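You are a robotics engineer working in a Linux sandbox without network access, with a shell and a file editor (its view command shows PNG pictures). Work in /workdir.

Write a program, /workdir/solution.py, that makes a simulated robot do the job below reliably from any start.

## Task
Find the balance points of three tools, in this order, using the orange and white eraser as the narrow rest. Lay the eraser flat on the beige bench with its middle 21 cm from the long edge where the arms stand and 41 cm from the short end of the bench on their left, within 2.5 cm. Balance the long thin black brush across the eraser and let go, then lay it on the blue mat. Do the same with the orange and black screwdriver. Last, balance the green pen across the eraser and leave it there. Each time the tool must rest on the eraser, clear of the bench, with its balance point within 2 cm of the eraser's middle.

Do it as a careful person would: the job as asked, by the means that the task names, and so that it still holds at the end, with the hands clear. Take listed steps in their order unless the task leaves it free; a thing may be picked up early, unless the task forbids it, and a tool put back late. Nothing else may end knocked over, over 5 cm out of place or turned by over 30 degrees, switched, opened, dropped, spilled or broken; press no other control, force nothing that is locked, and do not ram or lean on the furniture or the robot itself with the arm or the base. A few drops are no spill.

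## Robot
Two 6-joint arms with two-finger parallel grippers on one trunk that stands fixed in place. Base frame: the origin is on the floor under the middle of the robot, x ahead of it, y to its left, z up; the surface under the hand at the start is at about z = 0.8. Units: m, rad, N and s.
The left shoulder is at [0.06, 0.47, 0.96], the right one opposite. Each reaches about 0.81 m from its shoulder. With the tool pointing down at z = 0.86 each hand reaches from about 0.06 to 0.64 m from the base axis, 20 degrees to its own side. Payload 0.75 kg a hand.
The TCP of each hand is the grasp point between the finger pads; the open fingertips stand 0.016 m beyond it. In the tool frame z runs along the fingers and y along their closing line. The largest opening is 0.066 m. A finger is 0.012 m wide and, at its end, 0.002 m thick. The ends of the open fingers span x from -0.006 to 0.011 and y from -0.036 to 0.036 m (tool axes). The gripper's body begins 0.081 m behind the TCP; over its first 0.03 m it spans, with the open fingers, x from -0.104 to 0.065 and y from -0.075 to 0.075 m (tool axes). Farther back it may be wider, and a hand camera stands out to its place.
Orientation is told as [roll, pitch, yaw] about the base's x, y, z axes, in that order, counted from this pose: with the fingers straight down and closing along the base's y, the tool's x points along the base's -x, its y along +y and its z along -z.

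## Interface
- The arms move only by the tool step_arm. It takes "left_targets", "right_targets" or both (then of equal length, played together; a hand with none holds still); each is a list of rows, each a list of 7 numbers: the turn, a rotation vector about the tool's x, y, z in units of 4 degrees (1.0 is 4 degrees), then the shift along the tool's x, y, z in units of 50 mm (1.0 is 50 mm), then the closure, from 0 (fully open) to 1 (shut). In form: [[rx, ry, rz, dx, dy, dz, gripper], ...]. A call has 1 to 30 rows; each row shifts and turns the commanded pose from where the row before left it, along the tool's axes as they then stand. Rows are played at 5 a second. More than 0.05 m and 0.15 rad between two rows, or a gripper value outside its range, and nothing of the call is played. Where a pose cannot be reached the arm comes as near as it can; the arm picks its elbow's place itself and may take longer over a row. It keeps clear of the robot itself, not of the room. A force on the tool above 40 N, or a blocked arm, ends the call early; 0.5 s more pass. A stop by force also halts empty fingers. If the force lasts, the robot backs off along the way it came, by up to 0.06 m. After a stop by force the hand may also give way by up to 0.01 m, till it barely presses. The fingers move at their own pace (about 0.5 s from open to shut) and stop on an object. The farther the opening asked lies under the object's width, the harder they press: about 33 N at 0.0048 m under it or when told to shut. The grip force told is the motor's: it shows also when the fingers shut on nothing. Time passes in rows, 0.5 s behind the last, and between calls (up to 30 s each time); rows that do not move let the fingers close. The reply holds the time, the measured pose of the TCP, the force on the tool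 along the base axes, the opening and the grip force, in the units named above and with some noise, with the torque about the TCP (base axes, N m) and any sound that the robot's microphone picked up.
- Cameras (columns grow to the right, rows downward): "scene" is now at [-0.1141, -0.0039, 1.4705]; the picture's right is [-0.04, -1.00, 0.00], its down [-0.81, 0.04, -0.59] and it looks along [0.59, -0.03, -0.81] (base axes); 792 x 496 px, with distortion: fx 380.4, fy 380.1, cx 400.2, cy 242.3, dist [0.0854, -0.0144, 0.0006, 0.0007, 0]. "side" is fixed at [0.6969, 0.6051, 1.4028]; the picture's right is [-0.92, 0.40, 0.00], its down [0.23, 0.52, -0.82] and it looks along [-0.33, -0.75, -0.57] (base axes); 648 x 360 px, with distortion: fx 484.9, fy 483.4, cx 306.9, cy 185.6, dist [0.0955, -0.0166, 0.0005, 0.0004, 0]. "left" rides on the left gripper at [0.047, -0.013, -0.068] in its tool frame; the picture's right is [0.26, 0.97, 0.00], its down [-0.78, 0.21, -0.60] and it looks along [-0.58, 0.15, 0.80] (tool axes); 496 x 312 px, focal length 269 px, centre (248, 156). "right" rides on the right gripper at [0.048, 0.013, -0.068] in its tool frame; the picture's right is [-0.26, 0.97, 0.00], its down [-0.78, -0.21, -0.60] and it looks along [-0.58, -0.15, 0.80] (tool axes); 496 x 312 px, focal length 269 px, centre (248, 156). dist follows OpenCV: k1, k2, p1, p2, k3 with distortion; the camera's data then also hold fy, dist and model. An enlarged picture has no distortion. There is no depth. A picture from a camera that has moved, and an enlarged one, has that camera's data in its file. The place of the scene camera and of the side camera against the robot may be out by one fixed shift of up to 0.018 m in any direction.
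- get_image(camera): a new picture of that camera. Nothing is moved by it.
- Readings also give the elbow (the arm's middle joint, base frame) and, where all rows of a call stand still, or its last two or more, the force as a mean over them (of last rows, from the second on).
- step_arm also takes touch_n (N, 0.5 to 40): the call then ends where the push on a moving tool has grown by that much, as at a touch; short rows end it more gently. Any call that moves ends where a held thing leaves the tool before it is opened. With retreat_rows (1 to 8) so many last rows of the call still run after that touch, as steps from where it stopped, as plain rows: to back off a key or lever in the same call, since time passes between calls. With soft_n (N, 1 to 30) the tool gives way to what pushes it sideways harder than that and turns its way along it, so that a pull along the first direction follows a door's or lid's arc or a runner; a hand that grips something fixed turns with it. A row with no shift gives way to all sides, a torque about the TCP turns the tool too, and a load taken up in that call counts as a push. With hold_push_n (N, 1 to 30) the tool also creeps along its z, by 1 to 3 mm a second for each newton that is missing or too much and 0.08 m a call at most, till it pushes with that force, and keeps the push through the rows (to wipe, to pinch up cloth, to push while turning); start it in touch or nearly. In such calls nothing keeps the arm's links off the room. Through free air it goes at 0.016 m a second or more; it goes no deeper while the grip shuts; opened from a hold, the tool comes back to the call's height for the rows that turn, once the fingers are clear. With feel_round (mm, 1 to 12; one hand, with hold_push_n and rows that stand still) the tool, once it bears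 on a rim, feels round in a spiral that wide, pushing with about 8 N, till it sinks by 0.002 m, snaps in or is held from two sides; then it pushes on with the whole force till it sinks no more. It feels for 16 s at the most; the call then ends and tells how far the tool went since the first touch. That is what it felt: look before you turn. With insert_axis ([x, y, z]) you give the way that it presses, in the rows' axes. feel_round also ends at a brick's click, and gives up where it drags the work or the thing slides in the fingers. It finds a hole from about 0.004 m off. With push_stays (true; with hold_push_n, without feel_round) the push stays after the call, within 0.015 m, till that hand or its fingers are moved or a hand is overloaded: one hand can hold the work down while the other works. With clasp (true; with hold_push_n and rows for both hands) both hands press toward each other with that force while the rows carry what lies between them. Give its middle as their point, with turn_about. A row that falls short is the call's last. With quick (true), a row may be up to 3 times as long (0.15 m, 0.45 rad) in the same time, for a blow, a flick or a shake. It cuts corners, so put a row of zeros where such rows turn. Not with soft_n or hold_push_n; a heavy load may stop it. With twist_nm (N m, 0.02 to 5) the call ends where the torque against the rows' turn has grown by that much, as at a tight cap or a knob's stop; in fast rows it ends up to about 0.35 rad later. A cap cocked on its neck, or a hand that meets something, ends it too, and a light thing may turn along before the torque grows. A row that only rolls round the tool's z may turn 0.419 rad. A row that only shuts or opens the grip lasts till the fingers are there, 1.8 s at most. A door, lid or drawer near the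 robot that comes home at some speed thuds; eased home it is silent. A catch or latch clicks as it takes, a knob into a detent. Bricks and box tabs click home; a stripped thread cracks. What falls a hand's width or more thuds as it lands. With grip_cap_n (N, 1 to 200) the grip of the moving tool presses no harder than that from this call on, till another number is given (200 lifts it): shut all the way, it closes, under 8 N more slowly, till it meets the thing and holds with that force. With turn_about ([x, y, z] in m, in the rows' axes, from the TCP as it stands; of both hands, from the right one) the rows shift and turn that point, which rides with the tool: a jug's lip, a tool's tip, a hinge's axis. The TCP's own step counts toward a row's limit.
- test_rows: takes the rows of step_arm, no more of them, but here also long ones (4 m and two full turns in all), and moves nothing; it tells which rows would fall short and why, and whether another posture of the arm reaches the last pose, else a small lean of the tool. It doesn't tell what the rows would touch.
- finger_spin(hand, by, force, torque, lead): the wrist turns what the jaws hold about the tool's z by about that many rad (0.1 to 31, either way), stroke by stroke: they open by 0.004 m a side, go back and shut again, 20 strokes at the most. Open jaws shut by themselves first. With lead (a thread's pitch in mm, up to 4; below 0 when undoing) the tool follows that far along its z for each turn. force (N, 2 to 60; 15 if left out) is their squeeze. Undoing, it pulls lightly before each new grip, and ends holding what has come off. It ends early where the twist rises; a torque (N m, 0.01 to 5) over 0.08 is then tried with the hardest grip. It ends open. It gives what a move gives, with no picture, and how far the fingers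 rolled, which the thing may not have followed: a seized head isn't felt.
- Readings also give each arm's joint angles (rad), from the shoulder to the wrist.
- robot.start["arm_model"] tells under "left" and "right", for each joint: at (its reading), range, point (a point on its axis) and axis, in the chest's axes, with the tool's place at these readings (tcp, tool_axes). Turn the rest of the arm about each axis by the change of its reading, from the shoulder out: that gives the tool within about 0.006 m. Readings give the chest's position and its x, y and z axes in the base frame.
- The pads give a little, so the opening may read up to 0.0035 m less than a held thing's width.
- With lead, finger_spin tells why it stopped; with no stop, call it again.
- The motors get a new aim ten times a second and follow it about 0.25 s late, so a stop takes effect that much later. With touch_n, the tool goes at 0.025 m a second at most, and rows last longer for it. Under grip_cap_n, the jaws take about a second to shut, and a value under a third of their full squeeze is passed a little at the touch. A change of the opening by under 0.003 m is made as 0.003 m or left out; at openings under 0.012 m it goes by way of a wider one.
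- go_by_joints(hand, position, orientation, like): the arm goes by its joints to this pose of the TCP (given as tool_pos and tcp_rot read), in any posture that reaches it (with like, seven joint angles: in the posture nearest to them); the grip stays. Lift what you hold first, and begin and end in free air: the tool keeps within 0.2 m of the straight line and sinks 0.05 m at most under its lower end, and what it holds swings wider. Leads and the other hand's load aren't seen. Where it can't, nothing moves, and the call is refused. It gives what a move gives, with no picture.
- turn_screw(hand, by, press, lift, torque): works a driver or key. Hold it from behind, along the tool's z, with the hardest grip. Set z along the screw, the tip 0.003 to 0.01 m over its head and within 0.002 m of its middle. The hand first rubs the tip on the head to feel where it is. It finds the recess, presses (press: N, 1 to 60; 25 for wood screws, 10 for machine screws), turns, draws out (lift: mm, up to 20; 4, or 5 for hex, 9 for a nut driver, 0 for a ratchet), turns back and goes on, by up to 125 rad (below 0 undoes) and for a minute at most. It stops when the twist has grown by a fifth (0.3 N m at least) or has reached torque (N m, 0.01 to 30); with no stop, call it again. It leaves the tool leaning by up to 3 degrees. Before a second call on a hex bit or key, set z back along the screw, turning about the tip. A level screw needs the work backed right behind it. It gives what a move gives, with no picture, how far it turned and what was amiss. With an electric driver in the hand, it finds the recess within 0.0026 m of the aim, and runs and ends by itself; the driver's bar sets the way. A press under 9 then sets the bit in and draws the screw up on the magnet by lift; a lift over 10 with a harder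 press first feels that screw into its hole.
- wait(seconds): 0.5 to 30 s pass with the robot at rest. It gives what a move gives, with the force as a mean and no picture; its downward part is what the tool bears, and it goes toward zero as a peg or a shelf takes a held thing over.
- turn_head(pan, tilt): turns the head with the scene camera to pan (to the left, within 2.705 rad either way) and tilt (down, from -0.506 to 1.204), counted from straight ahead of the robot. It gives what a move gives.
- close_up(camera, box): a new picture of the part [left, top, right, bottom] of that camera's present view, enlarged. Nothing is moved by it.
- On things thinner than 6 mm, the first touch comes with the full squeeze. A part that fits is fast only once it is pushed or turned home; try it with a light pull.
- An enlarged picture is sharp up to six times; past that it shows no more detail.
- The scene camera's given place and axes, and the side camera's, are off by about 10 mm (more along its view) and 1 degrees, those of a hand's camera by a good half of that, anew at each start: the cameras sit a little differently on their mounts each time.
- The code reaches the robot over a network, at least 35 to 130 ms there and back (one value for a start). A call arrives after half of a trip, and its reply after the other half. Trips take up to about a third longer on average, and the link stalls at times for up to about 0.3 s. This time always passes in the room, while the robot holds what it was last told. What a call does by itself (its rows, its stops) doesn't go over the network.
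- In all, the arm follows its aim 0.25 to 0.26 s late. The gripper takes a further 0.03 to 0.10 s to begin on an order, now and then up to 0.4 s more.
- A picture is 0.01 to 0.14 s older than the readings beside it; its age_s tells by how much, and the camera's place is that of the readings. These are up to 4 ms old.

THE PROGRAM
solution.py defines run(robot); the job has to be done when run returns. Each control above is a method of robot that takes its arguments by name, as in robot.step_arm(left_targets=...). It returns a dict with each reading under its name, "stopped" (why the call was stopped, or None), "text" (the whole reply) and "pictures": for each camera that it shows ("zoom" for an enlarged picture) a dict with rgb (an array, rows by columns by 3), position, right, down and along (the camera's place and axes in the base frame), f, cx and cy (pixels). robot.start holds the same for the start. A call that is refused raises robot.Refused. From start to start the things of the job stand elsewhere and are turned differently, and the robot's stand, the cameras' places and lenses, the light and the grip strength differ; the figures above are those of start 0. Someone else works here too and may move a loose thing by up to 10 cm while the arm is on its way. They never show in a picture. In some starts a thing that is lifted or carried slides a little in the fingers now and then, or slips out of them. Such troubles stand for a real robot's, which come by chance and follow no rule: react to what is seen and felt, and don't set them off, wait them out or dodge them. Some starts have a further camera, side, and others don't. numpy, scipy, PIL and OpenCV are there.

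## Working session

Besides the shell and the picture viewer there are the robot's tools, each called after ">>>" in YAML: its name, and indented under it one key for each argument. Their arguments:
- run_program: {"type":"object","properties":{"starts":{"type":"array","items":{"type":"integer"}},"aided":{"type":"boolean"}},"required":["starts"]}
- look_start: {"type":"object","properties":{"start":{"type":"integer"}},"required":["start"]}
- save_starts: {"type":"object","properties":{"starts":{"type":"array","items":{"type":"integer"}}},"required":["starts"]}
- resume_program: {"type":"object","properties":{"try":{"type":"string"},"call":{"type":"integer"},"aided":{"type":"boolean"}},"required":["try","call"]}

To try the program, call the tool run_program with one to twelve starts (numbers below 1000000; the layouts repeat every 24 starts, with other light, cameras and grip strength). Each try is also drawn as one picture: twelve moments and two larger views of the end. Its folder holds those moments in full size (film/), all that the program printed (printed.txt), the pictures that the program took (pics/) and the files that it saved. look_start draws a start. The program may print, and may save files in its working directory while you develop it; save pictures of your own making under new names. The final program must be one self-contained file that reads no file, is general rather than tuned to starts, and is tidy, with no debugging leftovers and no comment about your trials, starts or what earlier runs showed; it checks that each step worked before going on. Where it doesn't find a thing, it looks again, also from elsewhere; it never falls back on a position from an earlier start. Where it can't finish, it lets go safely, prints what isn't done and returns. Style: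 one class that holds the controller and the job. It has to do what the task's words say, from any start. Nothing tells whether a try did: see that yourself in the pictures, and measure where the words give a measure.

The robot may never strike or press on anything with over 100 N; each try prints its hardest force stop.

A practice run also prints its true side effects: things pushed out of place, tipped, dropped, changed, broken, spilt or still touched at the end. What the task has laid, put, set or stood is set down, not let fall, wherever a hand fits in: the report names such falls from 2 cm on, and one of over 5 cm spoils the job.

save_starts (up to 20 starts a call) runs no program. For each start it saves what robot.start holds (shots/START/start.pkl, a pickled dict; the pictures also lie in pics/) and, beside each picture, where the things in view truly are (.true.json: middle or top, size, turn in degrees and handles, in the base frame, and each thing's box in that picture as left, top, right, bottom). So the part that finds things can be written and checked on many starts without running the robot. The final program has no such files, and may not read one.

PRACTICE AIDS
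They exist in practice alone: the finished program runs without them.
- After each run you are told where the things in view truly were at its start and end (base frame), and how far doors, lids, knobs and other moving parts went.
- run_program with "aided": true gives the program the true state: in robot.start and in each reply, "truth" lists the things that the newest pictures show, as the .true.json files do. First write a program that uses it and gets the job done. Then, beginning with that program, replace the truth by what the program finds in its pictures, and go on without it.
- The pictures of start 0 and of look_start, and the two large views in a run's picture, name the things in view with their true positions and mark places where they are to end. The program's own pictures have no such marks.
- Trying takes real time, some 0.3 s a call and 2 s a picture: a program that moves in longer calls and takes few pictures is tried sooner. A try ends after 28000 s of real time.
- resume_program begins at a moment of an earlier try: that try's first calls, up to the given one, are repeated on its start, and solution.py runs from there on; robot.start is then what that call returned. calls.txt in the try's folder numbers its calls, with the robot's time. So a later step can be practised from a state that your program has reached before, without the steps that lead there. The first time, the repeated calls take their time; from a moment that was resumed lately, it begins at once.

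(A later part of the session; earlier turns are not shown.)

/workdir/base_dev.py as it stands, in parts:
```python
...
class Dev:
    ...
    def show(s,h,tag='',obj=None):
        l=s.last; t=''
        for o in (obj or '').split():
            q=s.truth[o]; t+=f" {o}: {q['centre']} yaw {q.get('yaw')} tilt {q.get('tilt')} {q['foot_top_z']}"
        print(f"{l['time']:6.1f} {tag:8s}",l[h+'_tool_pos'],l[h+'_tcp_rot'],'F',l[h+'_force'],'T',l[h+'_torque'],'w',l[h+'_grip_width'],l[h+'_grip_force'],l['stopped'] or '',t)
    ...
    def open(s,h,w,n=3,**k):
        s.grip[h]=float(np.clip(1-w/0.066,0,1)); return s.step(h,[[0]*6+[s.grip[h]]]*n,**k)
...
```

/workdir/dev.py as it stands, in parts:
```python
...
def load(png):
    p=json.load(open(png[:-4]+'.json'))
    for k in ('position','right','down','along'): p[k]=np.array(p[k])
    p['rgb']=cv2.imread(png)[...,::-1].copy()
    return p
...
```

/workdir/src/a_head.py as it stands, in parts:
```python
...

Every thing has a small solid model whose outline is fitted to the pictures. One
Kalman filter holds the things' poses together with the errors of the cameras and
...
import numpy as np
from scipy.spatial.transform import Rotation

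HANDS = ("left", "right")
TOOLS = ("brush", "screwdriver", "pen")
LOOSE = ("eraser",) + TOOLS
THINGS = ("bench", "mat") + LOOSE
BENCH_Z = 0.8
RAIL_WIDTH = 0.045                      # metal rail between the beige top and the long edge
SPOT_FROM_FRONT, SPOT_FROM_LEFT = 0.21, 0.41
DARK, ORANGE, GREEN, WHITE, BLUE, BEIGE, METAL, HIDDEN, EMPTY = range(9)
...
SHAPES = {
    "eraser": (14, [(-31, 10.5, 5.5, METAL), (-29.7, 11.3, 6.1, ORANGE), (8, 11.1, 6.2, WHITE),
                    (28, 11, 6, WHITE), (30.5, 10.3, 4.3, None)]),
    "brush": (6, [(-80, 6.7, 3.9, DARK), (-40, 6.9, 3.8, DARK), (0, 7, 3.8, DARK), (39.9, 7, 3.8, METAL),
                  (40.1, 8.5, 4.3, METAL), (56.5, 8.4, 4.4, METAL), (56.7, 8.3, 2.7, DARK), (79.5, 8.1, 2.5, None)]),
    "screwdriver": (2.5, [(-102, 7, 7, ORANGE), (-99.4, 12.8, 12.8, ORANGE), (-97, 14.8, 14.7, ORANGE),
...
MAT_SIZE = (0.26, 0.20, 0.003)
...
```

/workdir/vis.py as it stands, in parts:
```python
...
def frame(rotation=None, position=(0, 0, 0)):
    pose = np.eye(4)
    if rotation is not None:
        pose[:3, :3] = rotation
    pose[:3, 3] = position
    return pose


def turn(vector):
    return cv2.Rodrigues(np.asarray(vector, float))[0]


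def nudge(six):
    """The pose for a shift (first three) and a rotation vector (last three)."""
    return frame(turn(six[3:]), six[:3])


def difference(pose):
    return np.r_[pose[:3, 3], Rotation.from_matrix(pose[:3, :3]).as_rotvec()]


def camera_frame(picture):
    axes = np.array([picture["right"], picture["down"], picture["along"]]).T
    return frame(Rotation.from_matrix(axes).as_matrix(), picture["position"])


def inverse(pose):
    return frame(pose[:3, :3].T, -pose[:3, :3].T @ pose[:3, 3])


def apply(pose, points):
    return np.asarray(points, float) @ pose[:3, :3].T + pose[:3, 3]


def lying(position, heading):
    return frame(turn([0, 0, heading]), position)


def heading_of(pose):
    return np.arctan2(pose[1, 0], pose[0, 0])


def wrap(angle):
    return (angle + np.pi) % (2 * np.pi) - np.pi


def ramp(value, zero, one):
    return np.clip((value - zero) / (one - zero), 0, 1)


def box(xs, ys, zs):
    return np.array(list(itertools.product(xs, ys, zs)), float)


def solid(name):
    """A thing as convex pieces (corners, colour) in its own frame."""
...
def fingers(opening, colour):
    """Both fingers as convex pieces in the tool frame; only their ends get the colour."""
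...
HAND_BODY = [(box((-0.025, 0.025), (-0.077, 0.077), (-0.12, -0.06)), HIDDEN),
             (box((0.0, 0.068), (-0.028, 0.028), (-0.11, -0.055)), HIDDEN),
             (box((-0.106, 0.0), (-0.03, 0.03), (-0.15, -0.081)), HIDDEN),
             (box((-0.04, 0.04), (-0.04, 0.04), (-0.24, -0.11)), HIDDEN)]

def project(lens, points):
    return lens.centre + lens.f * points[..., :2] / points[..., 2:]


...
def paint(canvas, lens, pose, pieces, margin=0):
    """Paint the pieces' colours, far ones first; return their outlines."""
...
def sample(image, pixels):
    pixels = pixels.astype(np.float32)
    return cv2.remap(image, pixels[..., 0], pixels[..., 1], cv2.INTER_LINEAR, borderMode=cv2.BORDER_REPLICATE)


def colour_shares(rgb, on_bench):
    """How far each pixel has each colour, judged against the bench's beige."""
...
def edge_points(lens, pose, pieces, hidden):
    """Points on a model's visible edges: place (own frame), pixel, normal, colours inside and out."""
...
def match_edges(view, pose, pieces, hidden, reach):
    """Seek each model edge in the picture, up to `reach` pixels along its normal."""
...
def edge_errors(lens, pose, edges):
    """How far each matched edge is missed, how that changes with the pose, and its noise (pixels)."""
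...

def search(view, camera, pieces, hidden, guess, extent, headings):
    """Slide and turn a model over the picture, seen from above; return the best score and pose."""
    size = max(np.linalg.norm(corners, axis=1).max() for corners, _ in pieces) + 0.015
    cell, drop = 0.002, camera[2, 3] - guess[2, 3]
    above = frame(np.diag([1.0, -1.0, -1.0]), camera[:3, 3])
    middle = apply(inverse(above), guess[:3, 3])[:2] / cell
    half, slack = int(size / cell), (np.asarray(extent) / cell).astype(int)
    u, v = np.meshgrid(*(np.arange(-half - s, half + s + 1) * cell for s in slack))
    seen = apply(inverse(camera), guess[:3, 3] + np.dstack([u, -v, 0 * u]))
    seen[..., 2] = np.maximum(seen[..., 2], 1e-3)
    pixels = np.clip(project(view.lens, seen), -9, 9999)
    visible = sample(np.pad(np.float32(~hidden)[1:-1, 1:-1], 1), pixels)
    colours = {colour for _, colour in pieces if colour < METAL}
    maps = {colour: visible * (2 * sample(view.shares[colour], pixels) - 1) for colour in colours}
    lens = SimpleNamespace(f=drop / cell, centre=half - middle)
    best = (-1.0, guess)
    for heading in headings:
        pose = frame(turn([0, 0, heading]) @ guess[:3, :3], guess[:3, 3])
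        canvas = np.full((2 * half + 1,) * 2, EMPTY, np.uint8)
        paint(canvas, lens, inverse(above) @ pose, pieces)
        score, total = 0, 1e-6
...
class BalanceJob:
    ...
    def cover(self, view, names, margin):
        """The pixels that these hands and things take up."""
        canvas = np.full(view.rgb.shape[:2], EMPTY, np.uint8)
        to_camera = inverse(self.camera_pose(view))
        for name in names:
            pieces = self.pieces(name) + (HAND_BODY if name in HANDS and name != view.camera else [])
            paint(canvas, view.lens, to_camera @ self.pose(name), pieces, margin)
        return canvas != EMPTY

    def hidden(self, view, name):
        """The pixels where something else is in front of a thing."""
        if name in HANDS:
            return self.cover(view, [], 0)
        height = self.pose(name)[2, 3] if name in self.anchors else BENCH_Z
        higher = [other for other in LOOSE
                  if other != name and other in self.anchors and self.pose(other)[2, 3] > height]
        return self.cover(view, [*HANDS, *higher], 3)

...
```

>>> run_program:
  starts: [0,1,3]
  aided: true

```text
start 0: the program ran to its end; ended at 117 s after 139 calls; force stops 0; side effects: none; picture: runs/006_start0/film.png
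truly, at the start (base frame, m): eraser middle [0.277, -0.063, 0.806], turned 180.0 degrees; test bench top [0.61, -0.55, 0.8], turned 180.0 degrees; flux brush middle [0.401, -0.018, 0.804], turned 180.0 degrees; rework mat top [0.662, -0.111, 0.802], turned 80.0 degrees; cross screwdriver middle [0.321, 0.198, 0.815], turned 180.0 degrees; pen middle [0.441, -0.23, 0.805], turned 180.0 degrees; rework mat middle [0.662, -0.111, 0.801], turned 80.0 degrees
truly, at the end (base frame, m): eraser middle [0.277, -0.063, 0.806], turned 180.0 degrees; flux brush middle [0.401, -0.018, 0.804], turned 180.0 degrees; rework mat top [0.662, -0.111, 0.802], turned 80.0 degrees; cross screwdriver middle [0.321, 0.198, 0.815], turned 180.0 degrees; pen middle [0.441, -0.23, 0.805], turned 180.0 degrees; rework mat middle [0.662, -0.111, 0.801], turned 80.0 degrees; sponge middle [0.78, 0.23, 0.816]; rubber stamp middle [0.91, 0.104, 0.839], turned 180.0 degrees; small board tray middle [0.612, -0.475, 0.832], turned 180.0 degrees
truly, parts that move: tray clamp air switch turns from 0 (shut) to 90 (open) degrees: 0 at the start, 0 to 0 on the way, 0 at the end
[-2.75563681e-04  1.02875424e-04  4.87673316e-04 -4.03913583e-04
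 -1.72052215e-04 -6.22612065e-05] [ 0.31393594 -0.16447109  0.12128573]
[-3.44609936e-04 -5.70045303e-05  1.20505724e-04 -9.85637202e-04
 -1.17211563e-04 -1.54427754e-03] [ 0.31364656 -0.16441618  0.12064754]
[ 0.00020234  0.00100165 -0.00012745 -0.00011943 -0.00093405 -0.00025442] [ 0.31429096 -0.16481583  0.1206843 ]
time: 117.4
left_tool_pos: [0.2507, 0.4486, 1.0465]
left_tcp_rot: [0.002, 0.019, 0.0]
left_force: [10.0, -2.5, 5.5]
left_mean force: [8.99, -2.06, 5.54]
left_torque: [-0.08, 0.37, 0.04]
left_grip_width: 0.0659
left_grip_force: 0.0
left_joint angles: [0.112, -0.543, 0.0, 2.119, 0.0, 1.587, 0.11]
left_elbow: [-0.043, 0.482, 1.248]
right_tool_pos: [0.5318, -0.0666, 0.9237]
right_tcp_rot: [0.07, -0.321, 0.579]
right_force: [-23.7, -20.9, -4.7]
right_mean force: [-23.79, -20.72, -4.7]
right_torque: [0.16, -0.33, -0.01]
right_grip_width: 0.0659
right_grip_force: 0.0
right_joint angles: [0.696, 0.803, 0.0, 0.81, 0.035, 1.204, 0.098]
right_elbow: [0.257, -0.3051, 1.126]
right joints allow a turn about the tool's z of: [2.967, -3.142]
chest position: [-0.0, -0.0, 0.9599]
chest axes: [[1.0, 0.0, 0.0], [0.0, 1.0, 0.0], [0.0, 0.0, 1.0]]
head pan, tilt: [-0.044, 0.939]

start 1: the program ran to its end; ended at 117 s after 139 calls; force stops 0; side effects: none; picture: runs/006_start1/film.png
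truly, at the start (base frame, m): eraser middle [0.348, -0.079, 0.806], turned 180.0 degrees; test bench top [0.61, -0.6, 0.8], turned 180.0 degrees; flux brush middle [0.36, 0.01, 0.804], turned 180.0 degrees; rework mat top [0.624, -0.1, 0.802], turned 153.0 degrees; cross screwdriver middle [0.4, 0.247, 0.815], turned 180.0 degrees; pen middle [0.277, -0.381, 0.805], turned 180.0 degrees; rework mat middle [0.624, -0.1, 0.801], turned 153.0 degrees
truly, at the end (base frame, m): eraser middle [0.348, -0.079, 0.806], turned 180.0 degrees; flux brush middle [0.36, 0.01, 0.804], turned 180.0 degrees; rework mat top [0.624, -0.1, 0.802], turned 153.0 degrees; cross screwdriver middle [0.4, 0.247, 0.815], turned 180.0 degrees; pen middle [0.277, -0.381, 0.805], turned 180.0 degrees; rework mat middle [0.624, -0.1, 0.801], turned 153.0 degrees; rubber stamp middle [0.847, 0.02, 0.839], turned 180.0 degrees; sponge middle [0.78, 0.18, 0.816]
truly, parts that move: tray clamp air switch turns from 0 (shut) to 90 (open) degrees: 0 at the start, 0 to 0 on the way, 0 at the end
[-1.50608701e-04  2.17643612e-05  2.09808236e-04 -2.44637853e-04
 -5.82808951e-04 -1.06875494e-03] [ 0.33275682 -0.25367664  0.11461232]
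[-0.00032041 -0.00035323 -0.00018742 -0.000747   -0.00089754  0.00136637] [ 0.33263766 -0.25343806  0.11408045]
[ 3.95680264e-04 -3.26334632e-04  7.76020346e-05 -1.40523717e-03
  1.99684864e-03  2.99805923e-04] [ 0.33268363 -0.25365003  0.11388493]
time: 116.7
left_tool_pos: [0.2507, 0.4498, 1.0468]
left_tcp_rot: [0.003, 0.018, 0.005]
left_force: [5.5, -1.7, 4.0]
left_mean force: [6.18, -1.7, 4.96]
left_torque: [0.06, 0.36, 0.08]
left_grip_width: 0.066
left_grip_force: 0.1
left_joint angles: [0.106, -0.546, 0.0, 2.119, -0.002, 1.587, 0.11]
left_elbow: [-0.0439, 0.4808, 1.247]
right_tool_pos: [0.5303, -0.0689, 0.9222]
right_tcp_rot: [0.072, -0.321, 0.574]
right_force: [-20.2, -17.7, -3.3]
right_mean force: [-20.33, -17.51, -3.77]
right_torque: [0.09, -0.27, 0.02]
right_grip_width: 0.066
right_grip_force: 0.1
right_joint angles: [0.696, 0.787, 0.0, 0.843, 0.035, 1.183, 0.101]
right_elbow: [0.255, -0.3069, 1.129]
right joints allow a turn about the tool's z of: [2.967, -3.142]
chest position: [-0.0001, 0.0001, 0.9601]
chest axes: [[1.0, 0.0, 0.0], [0.0, 1.0, 0.0], [0.0, 0.0, 1.0]]
head pan, tilt: [0.007, 0.857]

start 3: the program ran to its end; ended at 114 s after 139 calls; force stops 0; side effects: none; picture: runs/006_start3/film.png
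truly, at the start (base frame, m): eraser middle [0.368, -0.057, 0.806], turned 180.0 degrees; test bench top [0.61, -0.55, 0.8], turned 180.0 degrees; flux brush middle [0.306, 0.007, 0.804], turned 180.0 degrees; rework mat top [0.584, -0.167, 0.802], turned -87.0 degrees; cross screwdriver middle [0.442, 0.086, 0.815], turned 180.0 degrees; pen middle [0.396, -0.323, 0.805], turned 180.0 degrees; rework mat middle [0.584, -0.167, 0.801], turned -87.0 degrees
truly, at the end (base frame, m): eraser middle [0.368, -0.057, 0.806], turned 180.0 degrees; test bench top [0.61, -0.55, 0.8], turned 180.0 degrees; flux brush middle [0.306, 0.007, 0.804], turned 180.0 degrees; rework mat top [0.584, -0.167, 0.802], turned -87.0 degrees; cross screwdriver middle [0.442, 0.086, 0.815], turned 180.0 degrees; pen middle [0.396, -0.323, 0.805], turned 180.0 degrees; rework mat middle [0.584, -0.167, 0.801], turned -87.0 degrees; rubber stamp middle [0.833, 0.07, 0.839], turned 180.0 degrees; sponge middle [0.78, 0.23, 0.816]; small board tray middle [0.612, -0.475, 0.832], turned 180.0 degrees
truly, parts that move: tray clamp air switch turns from 0 (shut) to 90 (open) degrees: 0 at the start, 0 to 0 on the way, 0 at the end
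[-7.83149934e-05 -6.77824236e-04 -9.50498191e-05  7.04058742e-04
 -1.26155266e-03  1.80047032e-03] [ 0.3048721  -0.1801178   0.13995864]
[ 1.12112908e-04  5.84150942e-05 -2.56946963e-05  1.39059872e-03
  2.35457813e-04 -2.88914922e-05] [ 0.30479465 -0.1802136   0.13985503]
[ 0.0003779   0.00056579 -0.00017898 -0.0015067  -0.00063401 -0.0030821 ] [ 0.30517204 -0.1806564   0.14017001]
time: 113.9
left_tool_pos: [0.2525, 0.4494, 1.0459]
left_tcp_rot: [0.002, 0.017, 0.0]
left_force: [11.1, -2.8, 3.4]
left_mean force: [11.25, -3.2, 3.32]
left_torque: [-0.09, -0.39, 0.04]
left_grip_width: 0.066
left_grip_force: 0.0
left_joint angles: [0.108, -0.539, 0.0, 2.119, 0.0, 1.58, 0.106]
left_elbow: [-0.042, 0.4807, 1.2481]
right_tool_pos: [0.5309, -0.067, 0.9222]
right_tcp_rot: [0.068, -0.319, 0.578]
right_force: [-20.4, -18.8, -4.5]
right_mean force: [-20.63, -18.06, -3.57]
right_torque: [0.16, -0.38, 0.01]
right_grip_width: 0.066
right_grip_force: 0.0
right_joint angles: [0.698, 0.801, 0.0, 0.819, 0.031, 1.199, 0.103]
right_elbow: [0.2571, -0.305, 1.1259]
right joints allow a turn about the tool's z of: [2.967, -3.142]
chest position: [-0.0001, 0.0001, 0.96]
chest axes: [[1.0, 0.0, 0.0], [0.0, 1.0, 0.0], [0.0, 0.0, 1.0]]
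head pan, tilt: [-0.215, 0.857]
```

```bash
cd /workdir && python3 - <<'E'
import pickle,numpy as np,cv2
img=np.full((3*300,6*300,3),255,np.uint8)
for s,c in zip((0,1,3),[(255,0,0),(0,150,0),(0,0,255)]):
    log=pickle.load(open(f'runs/006_start{s}/log.pkl','rb'))
    for i,L in enumerate(log):
        qc=np.array([l[0] for l in L]); qr=np.array([l[1] for l in L])
        for j in range(6):
            e=qr[:,j]-qc[:,j]
            for g in range(-4,5): cv2.line(img,(j*300,i*300+150-g*35),(j*300+290,i*300+150-g*35),(0,0,0) if g==0 else (210,210,210))
for s,c in zip((0,1,3),[(255,0,0),(0,150,0),(0,0,255)]):
    log=pickle.load(open(f'runs/006_start{s}/log.pkl','rb'))
    for i,L in enumerate(log):
        qc=np.array([l[0] for l in L]); qr=np.array([l[1] for l in L])
        for j in range(6):
            e=qr[:,j]-qc[:,j]
            cv2.polylines(img,[np.int32(np.c_[j*300+np.arange(len(e))*6,i*300+150-e*3500])],False,c,1,cv2.LINE_AA)
        e=qr-qc; print(s,i,np.round(e[17:23].mean(0)*1000,1),np.round(e[33:39].mean(0)*1000,1))
cv2.imwrite('pics/a.png',img)
E
```

```text
0 0 [ 2.4 49.3  0.4  4.4  2.8  2.3] [-2.7  1.6 18.9 -5.  -7.4 -2.8]
0 1 [ 5.2 34.4 -2.5  2.5  5.3  5.8] [-3.3 -2.6 18.4 -2.5 -8.  -1. ]
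0 2 [ 2.4 55.8 -0.6  2.8  5.6 -1.1] [-4.7  3.  16.4 -1.5 -2.4 -3.4]
1 0 [ 1.3 50.7 -4.8  3.5  5.4  1.9] [-2.2  3.2 17.2 -5.3 -5.4 -2. ]
1 1 [ 3.8 34.4 -4.   2.5  6.5  1.7] [-0.1  0.6 14.3 -5.2 -4.5 -0.2]
1 2 [ 4.  54.7 -4.  -1.7  8.1  5.9] [-1.1  6.4 14.5 -6.2 -0.3  2.2]
3 0 [ 5.  48.4  0.5  4.4  6.1  4.9] [-2.2  4.9 12.5 -5.3 -3.4 -2.8]
3 1 [ 1.4 33.5 -4.4  5.   8.5  0.2] [-1.8  1.9 12.6 -2.6 -5.2 -2.7]
3 2 [ 1.  50.5  5.1  6.1  4.2  4.5] [-1.5 11.3  7.  -5.6 -1.6  3.6]
```

View /workdir/pics/a.png

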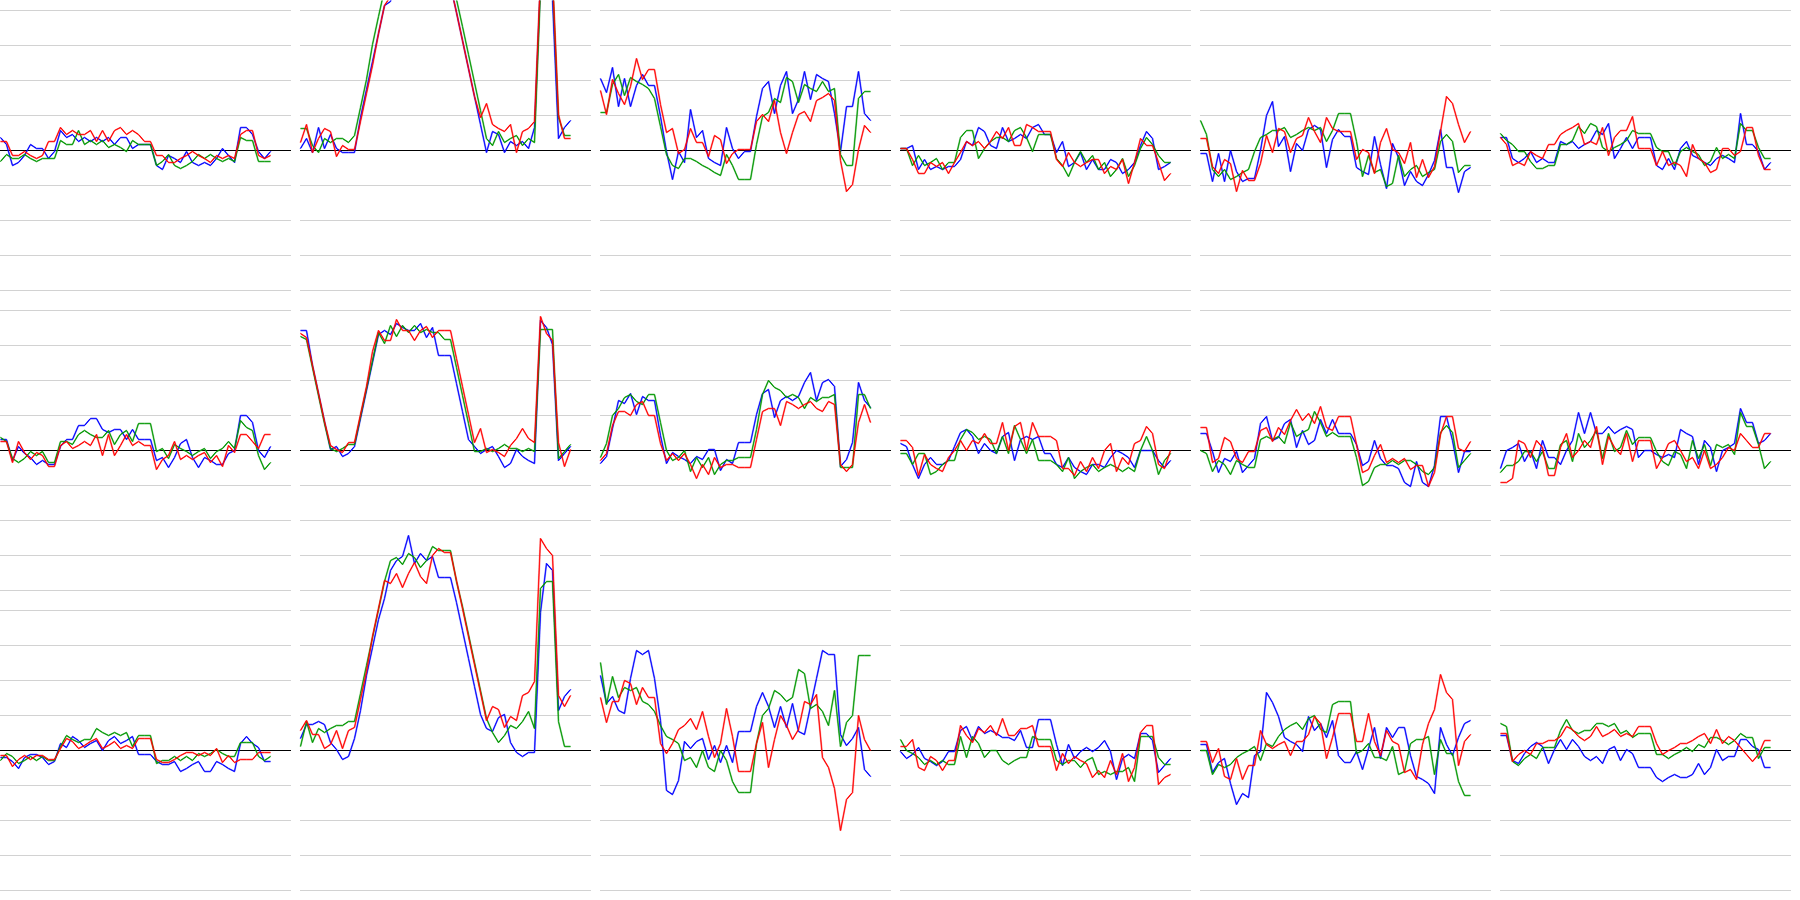

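```bash
cd /workdir && cp vis.py vis_old.py && python3 - <<'E'
s=open('src/a_head.py').read()
s=s.replace("from scipy.spatial.transform import Rotation","from scipy.spatial import cKDTree\nfrom scipy.spatial.transform import Rotation")
a=s.index('DOWN = ')
s=s[:a]+'''# Along a thing's x (m): the first guess of its balance point, and the stretch fit for gripping.
BALANCE_GUESS = {"eraser": 0.0, "brush": 0.008, "screwdriver": -0.040, "pen": 0.0}
GRIP_STRETCH = {"eraser": (-0.016, 0.016), "brush": (-0.06, 0.033), "screwdriver": (-0.075, -0.046),
                "pen": (-0.05, 0.046)}
WIDTH = {"eraser": 0.022, "brush": 0.014, "screwdriver": 0.032, "pen": 0.0095}
AXIS_HEIGHT = {"eraser": 0.0061, "brush": 0.0044, "screwdriver": 0.0148, "pen": 0.005, "mat": 0.0013}

DOWN = np.diag([-1.0, 1.0, -1.0])
FULL_OPENING = 0.066
GRIP_FORCE = 20
PARKING = {"left": (0.27, 0.47, 1.05), "right": (0.26, -0.55, 1.05)}
HEAD_POSES = ((-0.05, 0.9), (0.3, 0.85), (-0.4, 0.85))
CLUTTER_HEIGHT = 0.07                   # taken for anything on the bench that has no model
MAX_STEPS = 36

# Standard errors: three of place (m) and three of turn (rad), or one for each joint (rad).
SCENE_ERROR = np.array([0.015, 0.015, 0.02, 0.02, 0.02, 0.02])
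MOUNT_ERROR = np.array([0.004, 0.004, 0.007, 0.008, 0.008, 0.008])
JOINT_ERROR = np.array([0.016, 0.014, 0.018, 0.04, 0.04, 0.06])
SLACK_ERROR = np.array([0.002, 0.002, 0.002, 0.01, 0.01, 0.01])
FLAW_ERROR = np.array([0.0003, 0.0002, 0.0003, 0.002, 0.002, 0.002])
FLAT_ERROR = np.array([0.04, 0.04, 0.0003, 0.001, 0.001, 0.1])
LYING_ERROR = np.array([0.04, 0.04, 0.0004, 0.02, 0.004, 0.15])
LEANING_ERROR = np.array([0.02, 0.02, 0.006, 0.1, 0.12, 0.15])
HELD_ERROR = np.array([0.003, 0.0005, 0.001, 0.02, 0.02, 0.015])
SLIDE_ERROR = np.array([0.002, 0.0001, 0.0007, 0.005, 0.02, 0.003])
JOSTLE_ERROR = np.array([0.002, 0.002, 0, 0, 0, 0.04])


class Setback(Exception):
    """A step did not go as planned."""


'''
open('src/a_head.py','w').write(s)

s=open('src/b_geom.py').read()
s=s.replace('''def heading_of(pose):
    return np.arctan2(pose[1, 0], pose[0, 0])
''','''def raised(pose, height):
    return frame(None, (0, 0, height)) @ pose


def heading_of(pose):
    return np.arctan2(pose[1, 0], pose[0, 0])


def unrolled(pose):
    """The same pose, rolled about its x till its y is level."""
    return lying(pose[:3, 3], heading_of(pose)) @ frame(turn([0, -np.arcsin(pose[2, 0]), 0]))
''')
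s=s.replace('''    return np.asarray(points, float) @ pose[:3, :3].T + pose[:3, 3]
''','''    """Move points by a pose, or by each of a stack of poses."""
    shift = pose[:3, 3] if pose.ndim == 2 else pose[:, None, :3, 3]
    return np.asarray(points, float) @ np.swapaxes(pose[..., :3, :3], -1, -2) + shift
''')
s=s.replace('''def project(lens''','''def corners_of(pieces):
    return np.vstack([corners for corners, _ in pieces])


def cloud(pieces, spacing):
    """Points spread through convex pieces, for measuring gaps."""
    points = []
    for corners, _ in pieces:
        first, second = np.triu_indices(len(corners), 1)
        count = int(np.ptp(corners, axis=0).max() / spacing) + 2
        points.append(np.linspace(corners[first], corners[second], count).reshape(-1, 3))
    points = np.vstack(points)
    return points[np.unique(np.round(points / spacing), axis=0, return_index=True)[1]]


def spine(name):
    """Points along a thing's axis."""
    stations = SHAPES[name][1]
    return box(np.linspace(stations[0][0], stations[-1][0], 21) / 1000, (0,), (0,))


def project(lens''')
s=s.replace('''def search(view''','''def from_above(view, camera, places):
    """The pixels at which a grid of places shows."""
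    seen = apply(inverse(camera), places)
    seen[..., 2] = np.maximum(seen[..., 2], 1e-3)
    return np.clip(project(view.lens, seen), -9, 9999)


def in_sight(hidden, pixels):
    return sample(np.pad(np.float32(~hidden)[1:-1, 1:-1], 1), pixels)


def search(view''')
s=s.replace('''    seen = apply(inverse(camera), guess[:3, 3] + np.dstack([u, -v, 0 * u]))
    seen[..., 2] = np.maximum(seen[..., 2], 1e-3)
    pixels = np.clip(project(view.lens, seen), -9, 9999)
    visible = sample(np.pad(np.float32(~hidden)[1:-1, 1:-1], 1), pixels)
''','''    pixels = from_above(view, camera, guess[:3, 3] + np.dstack([u, -v, 0 * u]))
    visible = in_sight(hidden, pixels)
''')
s=s.rstrip('\n')+'''


def arm_sizes(start, hand):
    model = start["arm_model"][hand]
    joints = np.array([model["point"][1], model["point"][3], model["point"][5], model["tcp"]])
    upper, fore, last = np.linalg.norm(np.diff(joints, axis=0), axis=1)
    return SimpleNamespace(shoulder=joints[0] + start["chest position"], upper=upper, fore=fore, last=last)


def forward(arm, angles):
    """The tool's pose for swing, shoulder, elbow, forearm roll, wrist bend and wrist roll."""
    rotation, position = np.eye(3), arm.shoulder
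    for angle, axis, length in zip(angles, (2, 1, 1, 2, 1, 2), (0, arm.upper, arm.fore, 0, arm.last, 0)):
        rotation = rotation @ turn(angle * np.eye(3)[axis])
        position = position + length * rotation[:, 2]
    return frame(rotation, position)


def backward(arm, poses):
    """The joint angles for each of a stack of tool poses."""
    wrist = poses[:, :3, 3] - arm.last * poses[:, :3, 2] - arm.shoulder
    span = np.linalg.norm(wrist, axis=1)
    swing = np.arctan2(wrist[:, 1], wrist[:, 0])
    elbow = np.arccos(np.clip((span ** 2 - arm.upper ** 2 - arm.fore ** 2) / (2 * arm.upper * arm.fore), -1, 1))
    shoulder = np.arccos(wrist[:, 2] / span) - np.arctan2(np.sin(elbow), arm.upper / arm.fore + np.cos(elbow))
    forearm = Rotation.from_euler("ZY", np.c_[swing, shoulder + elbow]).as_matrix()
    rest = np.swapaxes(forearm, 1, 2) @ poses[:, :3, :3]
    return np.c_[swing, shoulder, elbow, np.arctan2(rest[:, 1, 2], rest[:, 0, 2]),
                 np.arccos(np.clip(rest[:, 2, 2], -1, 1)), np.arctan2(rest[:, 2, 1], -rest[:, 2, 0])]


def strain(arm, poses):
    """How awkward each tool pose is for the arm; infinite where it can't be worked in."""
    _, _, elbow, twist, bend, roll = np.abs(backward(arm, poses)).T
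    radius = np.linalg.norm(poses[:, :2, 3] - arm.shoulder[:2], axis=1)
    cost = (6 * ramp(elbow, 1.05, 0.62) ** 2 + 6 * ramp(bend, 0.65, 0.2) ** 2 + 9 * ramp(radius, 0.21, 0.15) ** 2
            + (twist / 1.2) ** 2 + (roll / 1.8) ** 4)
    return np.where((elbow > 0.62) & (bend > 0.2) & (twist < 2.2) & (roll < 2.85), cost, np.inf)


def friction_band(arm, angles):
    """How far each joint's reading lies above its command while it grows, and while it shrinks."""
    lever = arm.upper * np.sin(angles[1]) + arm.fore * np.sin(angles[1] + angles[2])
    return (np.array([-0.002, 0.004, -0.001, -0.003, -0.003, -0.002]),
            np.array([0.002, 0.09 * lever, 0.013, 0.003, 0.004, 0.002]))


def straight_path(arm, start, goal, pace):
    """Tool poses along a straight line, turning the way round that the wrist can follow."""
    def facing(pose):
        bearing = np.arctan2(*(pose[:2, 3] - arm.shoulder[:2])[::-1])
        return bearing + wrap(np.arctan2(-pose[0, 1], pose[1, 1]) - bearing)

    swing = np.array([0, 0, facing(goal) - facing(start)])
    lean = Rotation.from_matrix((turn(swing) @ start[:3, :3]).T @ goal[:3, :3]).as_rotvec()
    shift = goal[:3, 3] - start[:3, 3]
    count = int(max(np.linalg.norm(shift), 0.22 * (abs(swing[2]) + np.linalg.norm(lean))) / pace) + 1
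    return np.array([frame(turn(part * swing) @ start[:3, :3] @ turn(part * lean), start[:3, 3] + part * shift)
                     for part in np.linspace(0, 1, count + 1)])


'''
open('src/b_geom.py','w').write(s)
E
cat > src/c_est.py <<'E'
class BalanceJob:
    """The controller and the job."""

    def __init__(self, robot):
        self.robot = robot
        self.reading = robot.start
        self.overview = robot.start["pictures"]["scene"]
        self.arms = {hand: arm_sizes(robot.start, hand) for hand in HANDS}
        self.angles = {hand: self.read_angles(hand) for hand in HANDS}
        self.aims = dict(self.angles)
        self.closures = dict.fromkeys(HANDS, 0.0)
        self.parked = set()
        self.mounts = {hand: inverse(self.read_pose(hand)) @ camera_frame(robot.start["pictures"][hand])
                       for hand in HANDS}
        self.finger_fits = dict.fromkeys(HANDS, 0)
        self.solids = {name: solid(name) for name in THINGS}
        self.clouds = {name: cloud(self.solids[name], 0.004) for name in LOOSE}
        self.clouds["hand"] = cloud(HAND_BODY[:3], 0.012)
        self.clutter = np.zeros((0, 3))
        self.balance_points = dict(BALANCE_GUESS)
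        self.balanced = set()
        keys = ["scene", "flaw", *THINGS, *itertools.product(HANDS, ("joints", "slack", "mount"))]
        self.blocks = {key: slice(6 * i, 6 * i + 6) for i, key in enumerate(keys)}
        self.state = np.zeros(6 * len(keys))
        self.spread = np.zeros((len(self.state),) * 2)
        self.anchors = {}
        self.holder = {}
        self.forget("scene", SCENE_ERROR)
        for hand in HANDS:
            self.forget((hand, "joints"), JOINT_ERROR)
            self.forget((hand, "slack"), SLACK_ERROR)
            self.forget((hand, "mount"), MOUNT_ERROR)

    # ---------------------------------------------------------------- the filter

    def forget(self, key, errors):
        block = self.blocks[key]
        self.state[block] = 0
        self.spread[block, :] = self.spread[:, block] = 0
        self.spread[block, block] = np.diag(np.square(errors))

    def loosen(self, key, errors):
        block = self.blocks[key]
        self.spread[block, block] += np.diag(np.square(errors))

    def assume(self, name, pose, errors, hand=None):
        """Take a thing to be at this pose, lying free or riding in a hand."""
        self.holder[name] = hand
        self.anchors[name] = inverse(self.pose(hand)) @ pose if hand else pose
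        self.forget(name, errors)

    def belief(self):
        return self.state.copy(), self.spread.copy(), dict(self.anchors)

    def believe(self, belief):
        self.state, self.spread, self.anchors = belief

    def take_reading(self, reply):
        """Keep a reply's readings; an arm's slack changes the more, the farther it has moved."""
        self.reading = reply
        for hand in HANDS:
            before, self.angles[hand] = self.angles[hand], self.read_angles(hand)
            kept = np.exp(-np.abs(self.angles[hand] - before).sum() / 1.5)
            block = self.blocks[hand, "slack"]
            self.state[block] *= kept
            self.spread[block, :] *= kept
            self.spread[:, block] *= kept
            self.loosen((hand, "slack"), SLACK_ERROR * np.sqrt(1 - kept ** 2))

    def opening(self, hand):
        return self.reading[hand + "_grip_width"]

    def read_pose(self, hand):
        rotation = Rotation.from_euler("xyz", self.reading[hand + "_tcp_rot"]).as_matrix()
        return frame(rotation @ DOWN, self.reading[hand + "_tool_pos"])

    def read_angles(self, hand):
        return backward(self.arms[hand], self.read_pose(hand)[None])[0]

    def pose(self, name, state=None):
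        """Where a thing or a hand truly is; a hand's reading is corrected for joint offsets and slack."""
        state = self.state if state is None else state
        if name in HANDS:
            pose = forward(self.arms[name], self.angles[name] + state[self.blocks[name, "joints"]])
            slack = state[self.blocks[name, "slack"]]
            return frame(turn(slack[3:]) @ pose[:3, :3], pose[:3, 3] + slack[:3])
        pose = self.anchors[name] @ nudge(state[self.blocks[name]])
        return self.pose(self.holder[name], state) @ pose if self.holder[name] else pose

    def camera_pose(self, view, state=None):
        state = self.state if state is None else state
        if view.camera in HANDS:
            mount = self.mounts[view.camera] @ nudge(state[self.blocks[view.camera, "mount"]])
            return self.pose(view.camera, state) @ mount
        return view.told @ nudge(state[self.blocks["scene"]])

    def pieces(self, name):
        return fingers(self.opening(name), DARK) if name in HANDS else self.solids[name]

    def fit(self, view, name, hidden, seed=None, reaches=(12, 8, 5, 3)):
        """Fit a model's edges to the picture by an iterated Kalman update, without keeping it."""
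        self.forget("flaw", FLAW_ERROR)
        arms = {view.camera, name, self.holder.get(name)}
        active = np.r_[tuple(block for key, block in self.blocks.items()
                             if key in (view.camera, name, "flaw") or key[0] in arms)]

        def relative(state):
            flaw = nudge(state[self.blocks["flaw"]])
            return inverse(self.camera_pose(view, state)) @ self.pose(name, state) @ flaw

        state, unit = self.state, 1e-5 * np.eye(len(self.state))
        link = np.zeros((6, len(state)))
        pose = relative(state) if seed is None else inverse(self.camera_pose(view)) @ seed
        for reach in reaches:
            edges = match_edges(view, pose, self.pieces(name), hidden, reach)
            if len(edges.points) < 12:
                return None
            misses, _, noise = edge_errors(view.lens, pose, edges)
            pose = relative(state)
            for i in active:
                link[:, i] = difference(inverse(pose) @ relative(state + unit[i])) / 1e-5
            prior = link @ self.spread @ link.T
            for _ in range(2):
                weights = min(1, 30 / len(misses)) / (noise ** 2 + (3 * misses / reach) ** 2)
                misses, slopes, _ = edge_errors(view.lens, pose, edges)
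                weighted = slopes.T * weights - np.outer(slopes.T @ weights, weights) / (weights.sum() + 10)
                information = weighted @ slopes
                gain = self.spread @ link.T @ np.linalg.inv(np.eye(6) + information @ prior)
                state = self.state + gain @ (weighted @ misses + information @ link @ (state - self.state))
                pose = relative(state)
                misses, _, noise = edge_errors(view.lens, pose, edges)
        change = link @ (state - self.state)
        surprise = change @ np.linalg.solve(prior, change)
        matched = int((np.abs(misses) < 2.5 * noise).sum())
        self.dev_fit(view, name, hidden, pose, edges, matched, surprise)  #DEV
        if matched < max(25, 0.5 * edges.sought) or surprise > 45:
            return None
        spread = self.spread - gain @ information @ link @ self.spread
        return SimpleNamespace(belief=(state, (spread + spread.T) / 2, dict(self.anchors)),
                               share=matched / edges.sought, merit=1.5 * matched - 0.5 * edges.sought)

E
cat > src/d_see.py <<'E'
    # ---------------------------------------------------------------- seeing

    def make_view(self, camera, picture):
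        rgb = np.float32(picture["rgb"])
        lens = SimpleNamespace(f=picture["f"], centre=np.array([picture["cx"], picture["cy"]]) - 0.5)
        view = SimpleNamespace(camera=camera, rgb=rgb, lens=lens, told=camera_frame(picture))
        on_bench = np.zeros(rgb.shape[:2], np.uint8)
        bench = self.pose("bench") if "bench" in self.anchors else lying((0.3, 0.2, BENCH_Z), 0)
        paint(on_bench, lens, inverse(self.camera_pose(view)) @ bench, self.solids["bench"])
        view.shares = colour_shares(rgb, on_bench > 0)
        return view

    def hand_view(self, hand, picture=None):
        """A picture from a hand's camera; the fingers in the first ones show how it sits on its mount."""
        view = self.make_view(hand, picture or self.robot.get_image(camera=hand)["pictures"][hand])
        if self.finger_fits[hand] < 3 and self.opening(hand) > 0.035:
            reaches = (5, 3) if self.finger_fits[hand] else (40, 30, 20, 10, 5, 3)
            fit = self.fit(view, hand, self.cover(view, [], 0), reaches=reaches)
            if fit and fit.share > 0.75:
                self.believe(fit.belief)
                self.finger_fits[hand] += 1
        return view

    def scene_view(self, place, half_width):
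        """An enlarged picture from the head's camera, centred on a place as far as its view allows."""
        whole = self.overview
        seen = apply(inverse(camera_frame(whole) @ nudge(self.state[self.blocks["scene"]])), place)
        ray = seen[:2] / seen[2]
        middle = (whole["cx"], whole["cy"]) + whole["f"] * ray * (1 + whole.get("dist", [0])[0] * ray @ ray)
        size = np.array(whole["rgb"].shape[1::-1])
        half = size * min(whole["f"] * half_width / seen[2] / size[0], 0.5)
        middle = np.clip(middle, half, size - half)
        part = [int(edge) for edge in (*(middle - half), *(middle + half))]
        return self.make_view("scene", self.robot.close_up(camera="scene", box=part)["pictures"]["zoom"])

    def limbs(self, hand):
        """The hand's body, forearm and upper arm as convex pieces in the tool frame."""
        arm = self.arms[hand]
        elbow, shoulder = apply(inverse(self.pose(hand)), [self.reading[hand + "_elbow"], arm.shoulder])
        cube = box(*[(-0.035, 0.035)] * 3)
        return HAND_BODY + [(np.vstack([cube + elbow, cube + end]), HIDDEN) for end in ((0, 0, -arm.last), shoulder)]

    def cover(self, view, names, margin):
        """The pixels that these hands and things take up."""
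        canvas = np.full(view.rgb.shape[:2], EMPTY, np.uint8)
        to_camera = inverse(self.camera_pose(view))
        for name in names:
            pieces = self.pieces(name) + (self.limbs(name) if name in HANDS and name != view.camera else [])
            paint(canvas, view.lens, to_camera @ self.pose(name), pieces, margin)
        return canvas != EMPTY

    def hidden(self, view, name):
        """The pixels where something else is in front of a thing."""
        height = self.pose(name)[2, 3] if name in self.anchors else BENCH_Z
        higher = [other for other in self.others(name) if self.pose(other)[2, 3] > height]
        return self.cover(view, [*HANDS, *higher], 3)

    def others(self, name):
        return [other for other in LOOSE if other != name and other in self.anchors]

    def assume_resting(self, name, pose):
        """Take a thing to lie here: flat on the bench, unless something may be under it."""
        flat = lying((*pose[:2, 3], BENCH_Z + AXIS_HEIGHT[name]), heading_of(pose))
        if name == "mat":
            self.assume(name, flat, FLAT_ERROR)
        elif any(self.gap(name, flat, other) < 0.002 for other in self.others(name)):
            self.assume(name, flat if name == "eraser" else raised(flat, 0.01), LEANING_ERROR)
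        elif "mat" in self.anchors and self.mat_inset(apply(flat, spine(name))).max() > -0.01:
            self.assume(name, raised(flat, 0.0025), np.maximum(LYING_ERROR, LEANING_ERROR / 6))
        else:
            self.assume(name, flat, LYING_ERROR)

    def confirm(self, view, names):
        """Learn from those things that the picture shows where they are expected."""
        for name in names:
            fit = self.fit(view, name, self.hidden(view, name), reaches=(8, 4, 3)) if name in self.anchors else None
            if fit and fit.share > 0.7:
                self.believe(fit.belief)

    def locate(self, view, name):
        """Find a thing in a picture, where it is expected or else near there; tell whether it shows."""
        hidden, hand = self.hidden(view, name), self.holder[name]
        fits = [self.fit(view, name, hidden)]
        if not fits[0] or fits[0].share < 0.93:
            extent, headings = (0.06, [0]) if hand else (0.13, np.radians(np.arange(0, 360, 4)))
            score, seed = search(view, self.camera_pose(view), self.pieces(name), hidden, self.pose(name),
                                 (extent, extent), headings)
            self.dev(f"   search {name} {score:.2f} {difference(inverse(self.pose(name)) @ seed).round(3)}")  #DEV
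            if score > 0.2:
                fits.append(self.fit(view, name, hidden, seed))
                before = self.belief()
                if hand:
                    self.loosen(name, 8 * SLIDE_ERROR)
                else:
                    self.assume_resting(name, seed)
                fits.append(self.fit(view, name, hidden, seed, (20, 12, 8, 5, 3)) if hand or score > 0.35 else None)
                self.believe(before)
        merits = [fit.merit * trust if fit else 0 for fit, trust in zip(fits, (1, 0.95, 0.85))]
        self.dev(f"   locate {name} {np.round(merits)}")  #DEV
        if max(merits) > 0:
            self.believe(fits[np.argmax(merits)].belief)
        return max(merits) > 0

    def look(self, camera, *names):
        """Take a picture of these things; return the names of those that it shows."""
        if camera in HANDS:
            view = self.hand_view(camera)
        else:
            view = self.scene_view(self.pose(names[0])[:3, 3], 0.26 if "mat" in names else 0.16)
        found = [name for name in names if self.locate(view, name)]
        if found:
            self.confirm(view, [name for name in THINGS if name not in names and not self.holder.get(name)])
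        return found

    def find_bench(self, view):
        """Find the beige top's near left corner."""
        xs, ys = np.arange(0.1, 0.7, 0.003), np.arange(0.8, -0.3, -0.003)
        pixels = from_above(view, self.camera_pose(view), box(xs, ys, (BENCH_Z,)).reshape(len(xs), len(ys), 3))
        beige = sample(view.shares[BEIGE], pixels) * in_sight(self.cover(view, HANDS, 3), pixels) > 0.5
        beige = cv2.morphologyEx(np.uint8(beige), cv2.MORPH_OPEN, np.ones((5, 5), np.uint8))
        count, labels, stats, _ = cv2.connectedComponentsWithStats(beige)
        if count < 2:
            return
        top = labels == 1 + np.argmax(stats[1:, cv2.CC_STAT_AREA])
        front = np.percentile(xs[top.argmax(axis=0)[top.any(axis=0)]], 30)
        left = np.percentile(ys[top.argmax(axis=1)[top.any(axis=1)]], 70)
        self.assume("bench", lying((front, left, BENCH_Z), 0), FLAT_ERROR)
        corner = self.scene_view((front + 0.12, left - 0.15, BENCH_Z), 0.3)
        fit = self.fit(corner, "bench", self.hidden(corner, "bench"), reaches=(24, 12, 6, 3))
        if fit and fit.share > 0.65:
            self.believe(fit.belief)
        else:
            del self.anchors["bench"]

    def find(self, name, views):
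        """Seek a thing over the whole bench, and check the likeliest places in a closer picture."""
        middle = lying((0.5, -0.05, BENCH_Z + AXIS_HEIGHT[name]), 0)
        finds = [(*search(view, self.camera_pose(view), self.pieces(name), self.hidden(view, name), middle,
                          (0.36, 0.62), np.radians(np.arange(0, 180 if name == "mat" else 360, 4))), view)
                 for view in views]
        for score, pose, view in sorted(finds, key=lambda find: -find[0]):
            self.dev(f"   find {name} {score:.2f} {pose[:2, 3].round(3)}")  #DEV
            if score > 0.35:
                self.assume_resting(name, pose)
                if self.look("scene", name) or (view.camera in HANDS and self.locate(view, name)):
                    return
                del self.anchors[name]

    def map_clutter(self, views):
        """Note where the bench is covered by things that aren't the job's."""
        xs, ys = np.arange(0.015, 0.65, 0.005), -np.arange(0.015, 1.15, 0.005)
        places = apply(self.pose("bench"), box(xs, ys, (0,))).reshape(len(xs), len(ys), 3)
        covered = np.zeros(places.shape[:2], bool)
        for view in views:
            pixels = from_above(view, self.camera_pose(view), places)
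            known = self.cover(view, [*HANDS, *(name for name in self.anchors if name != "bench")], 4)
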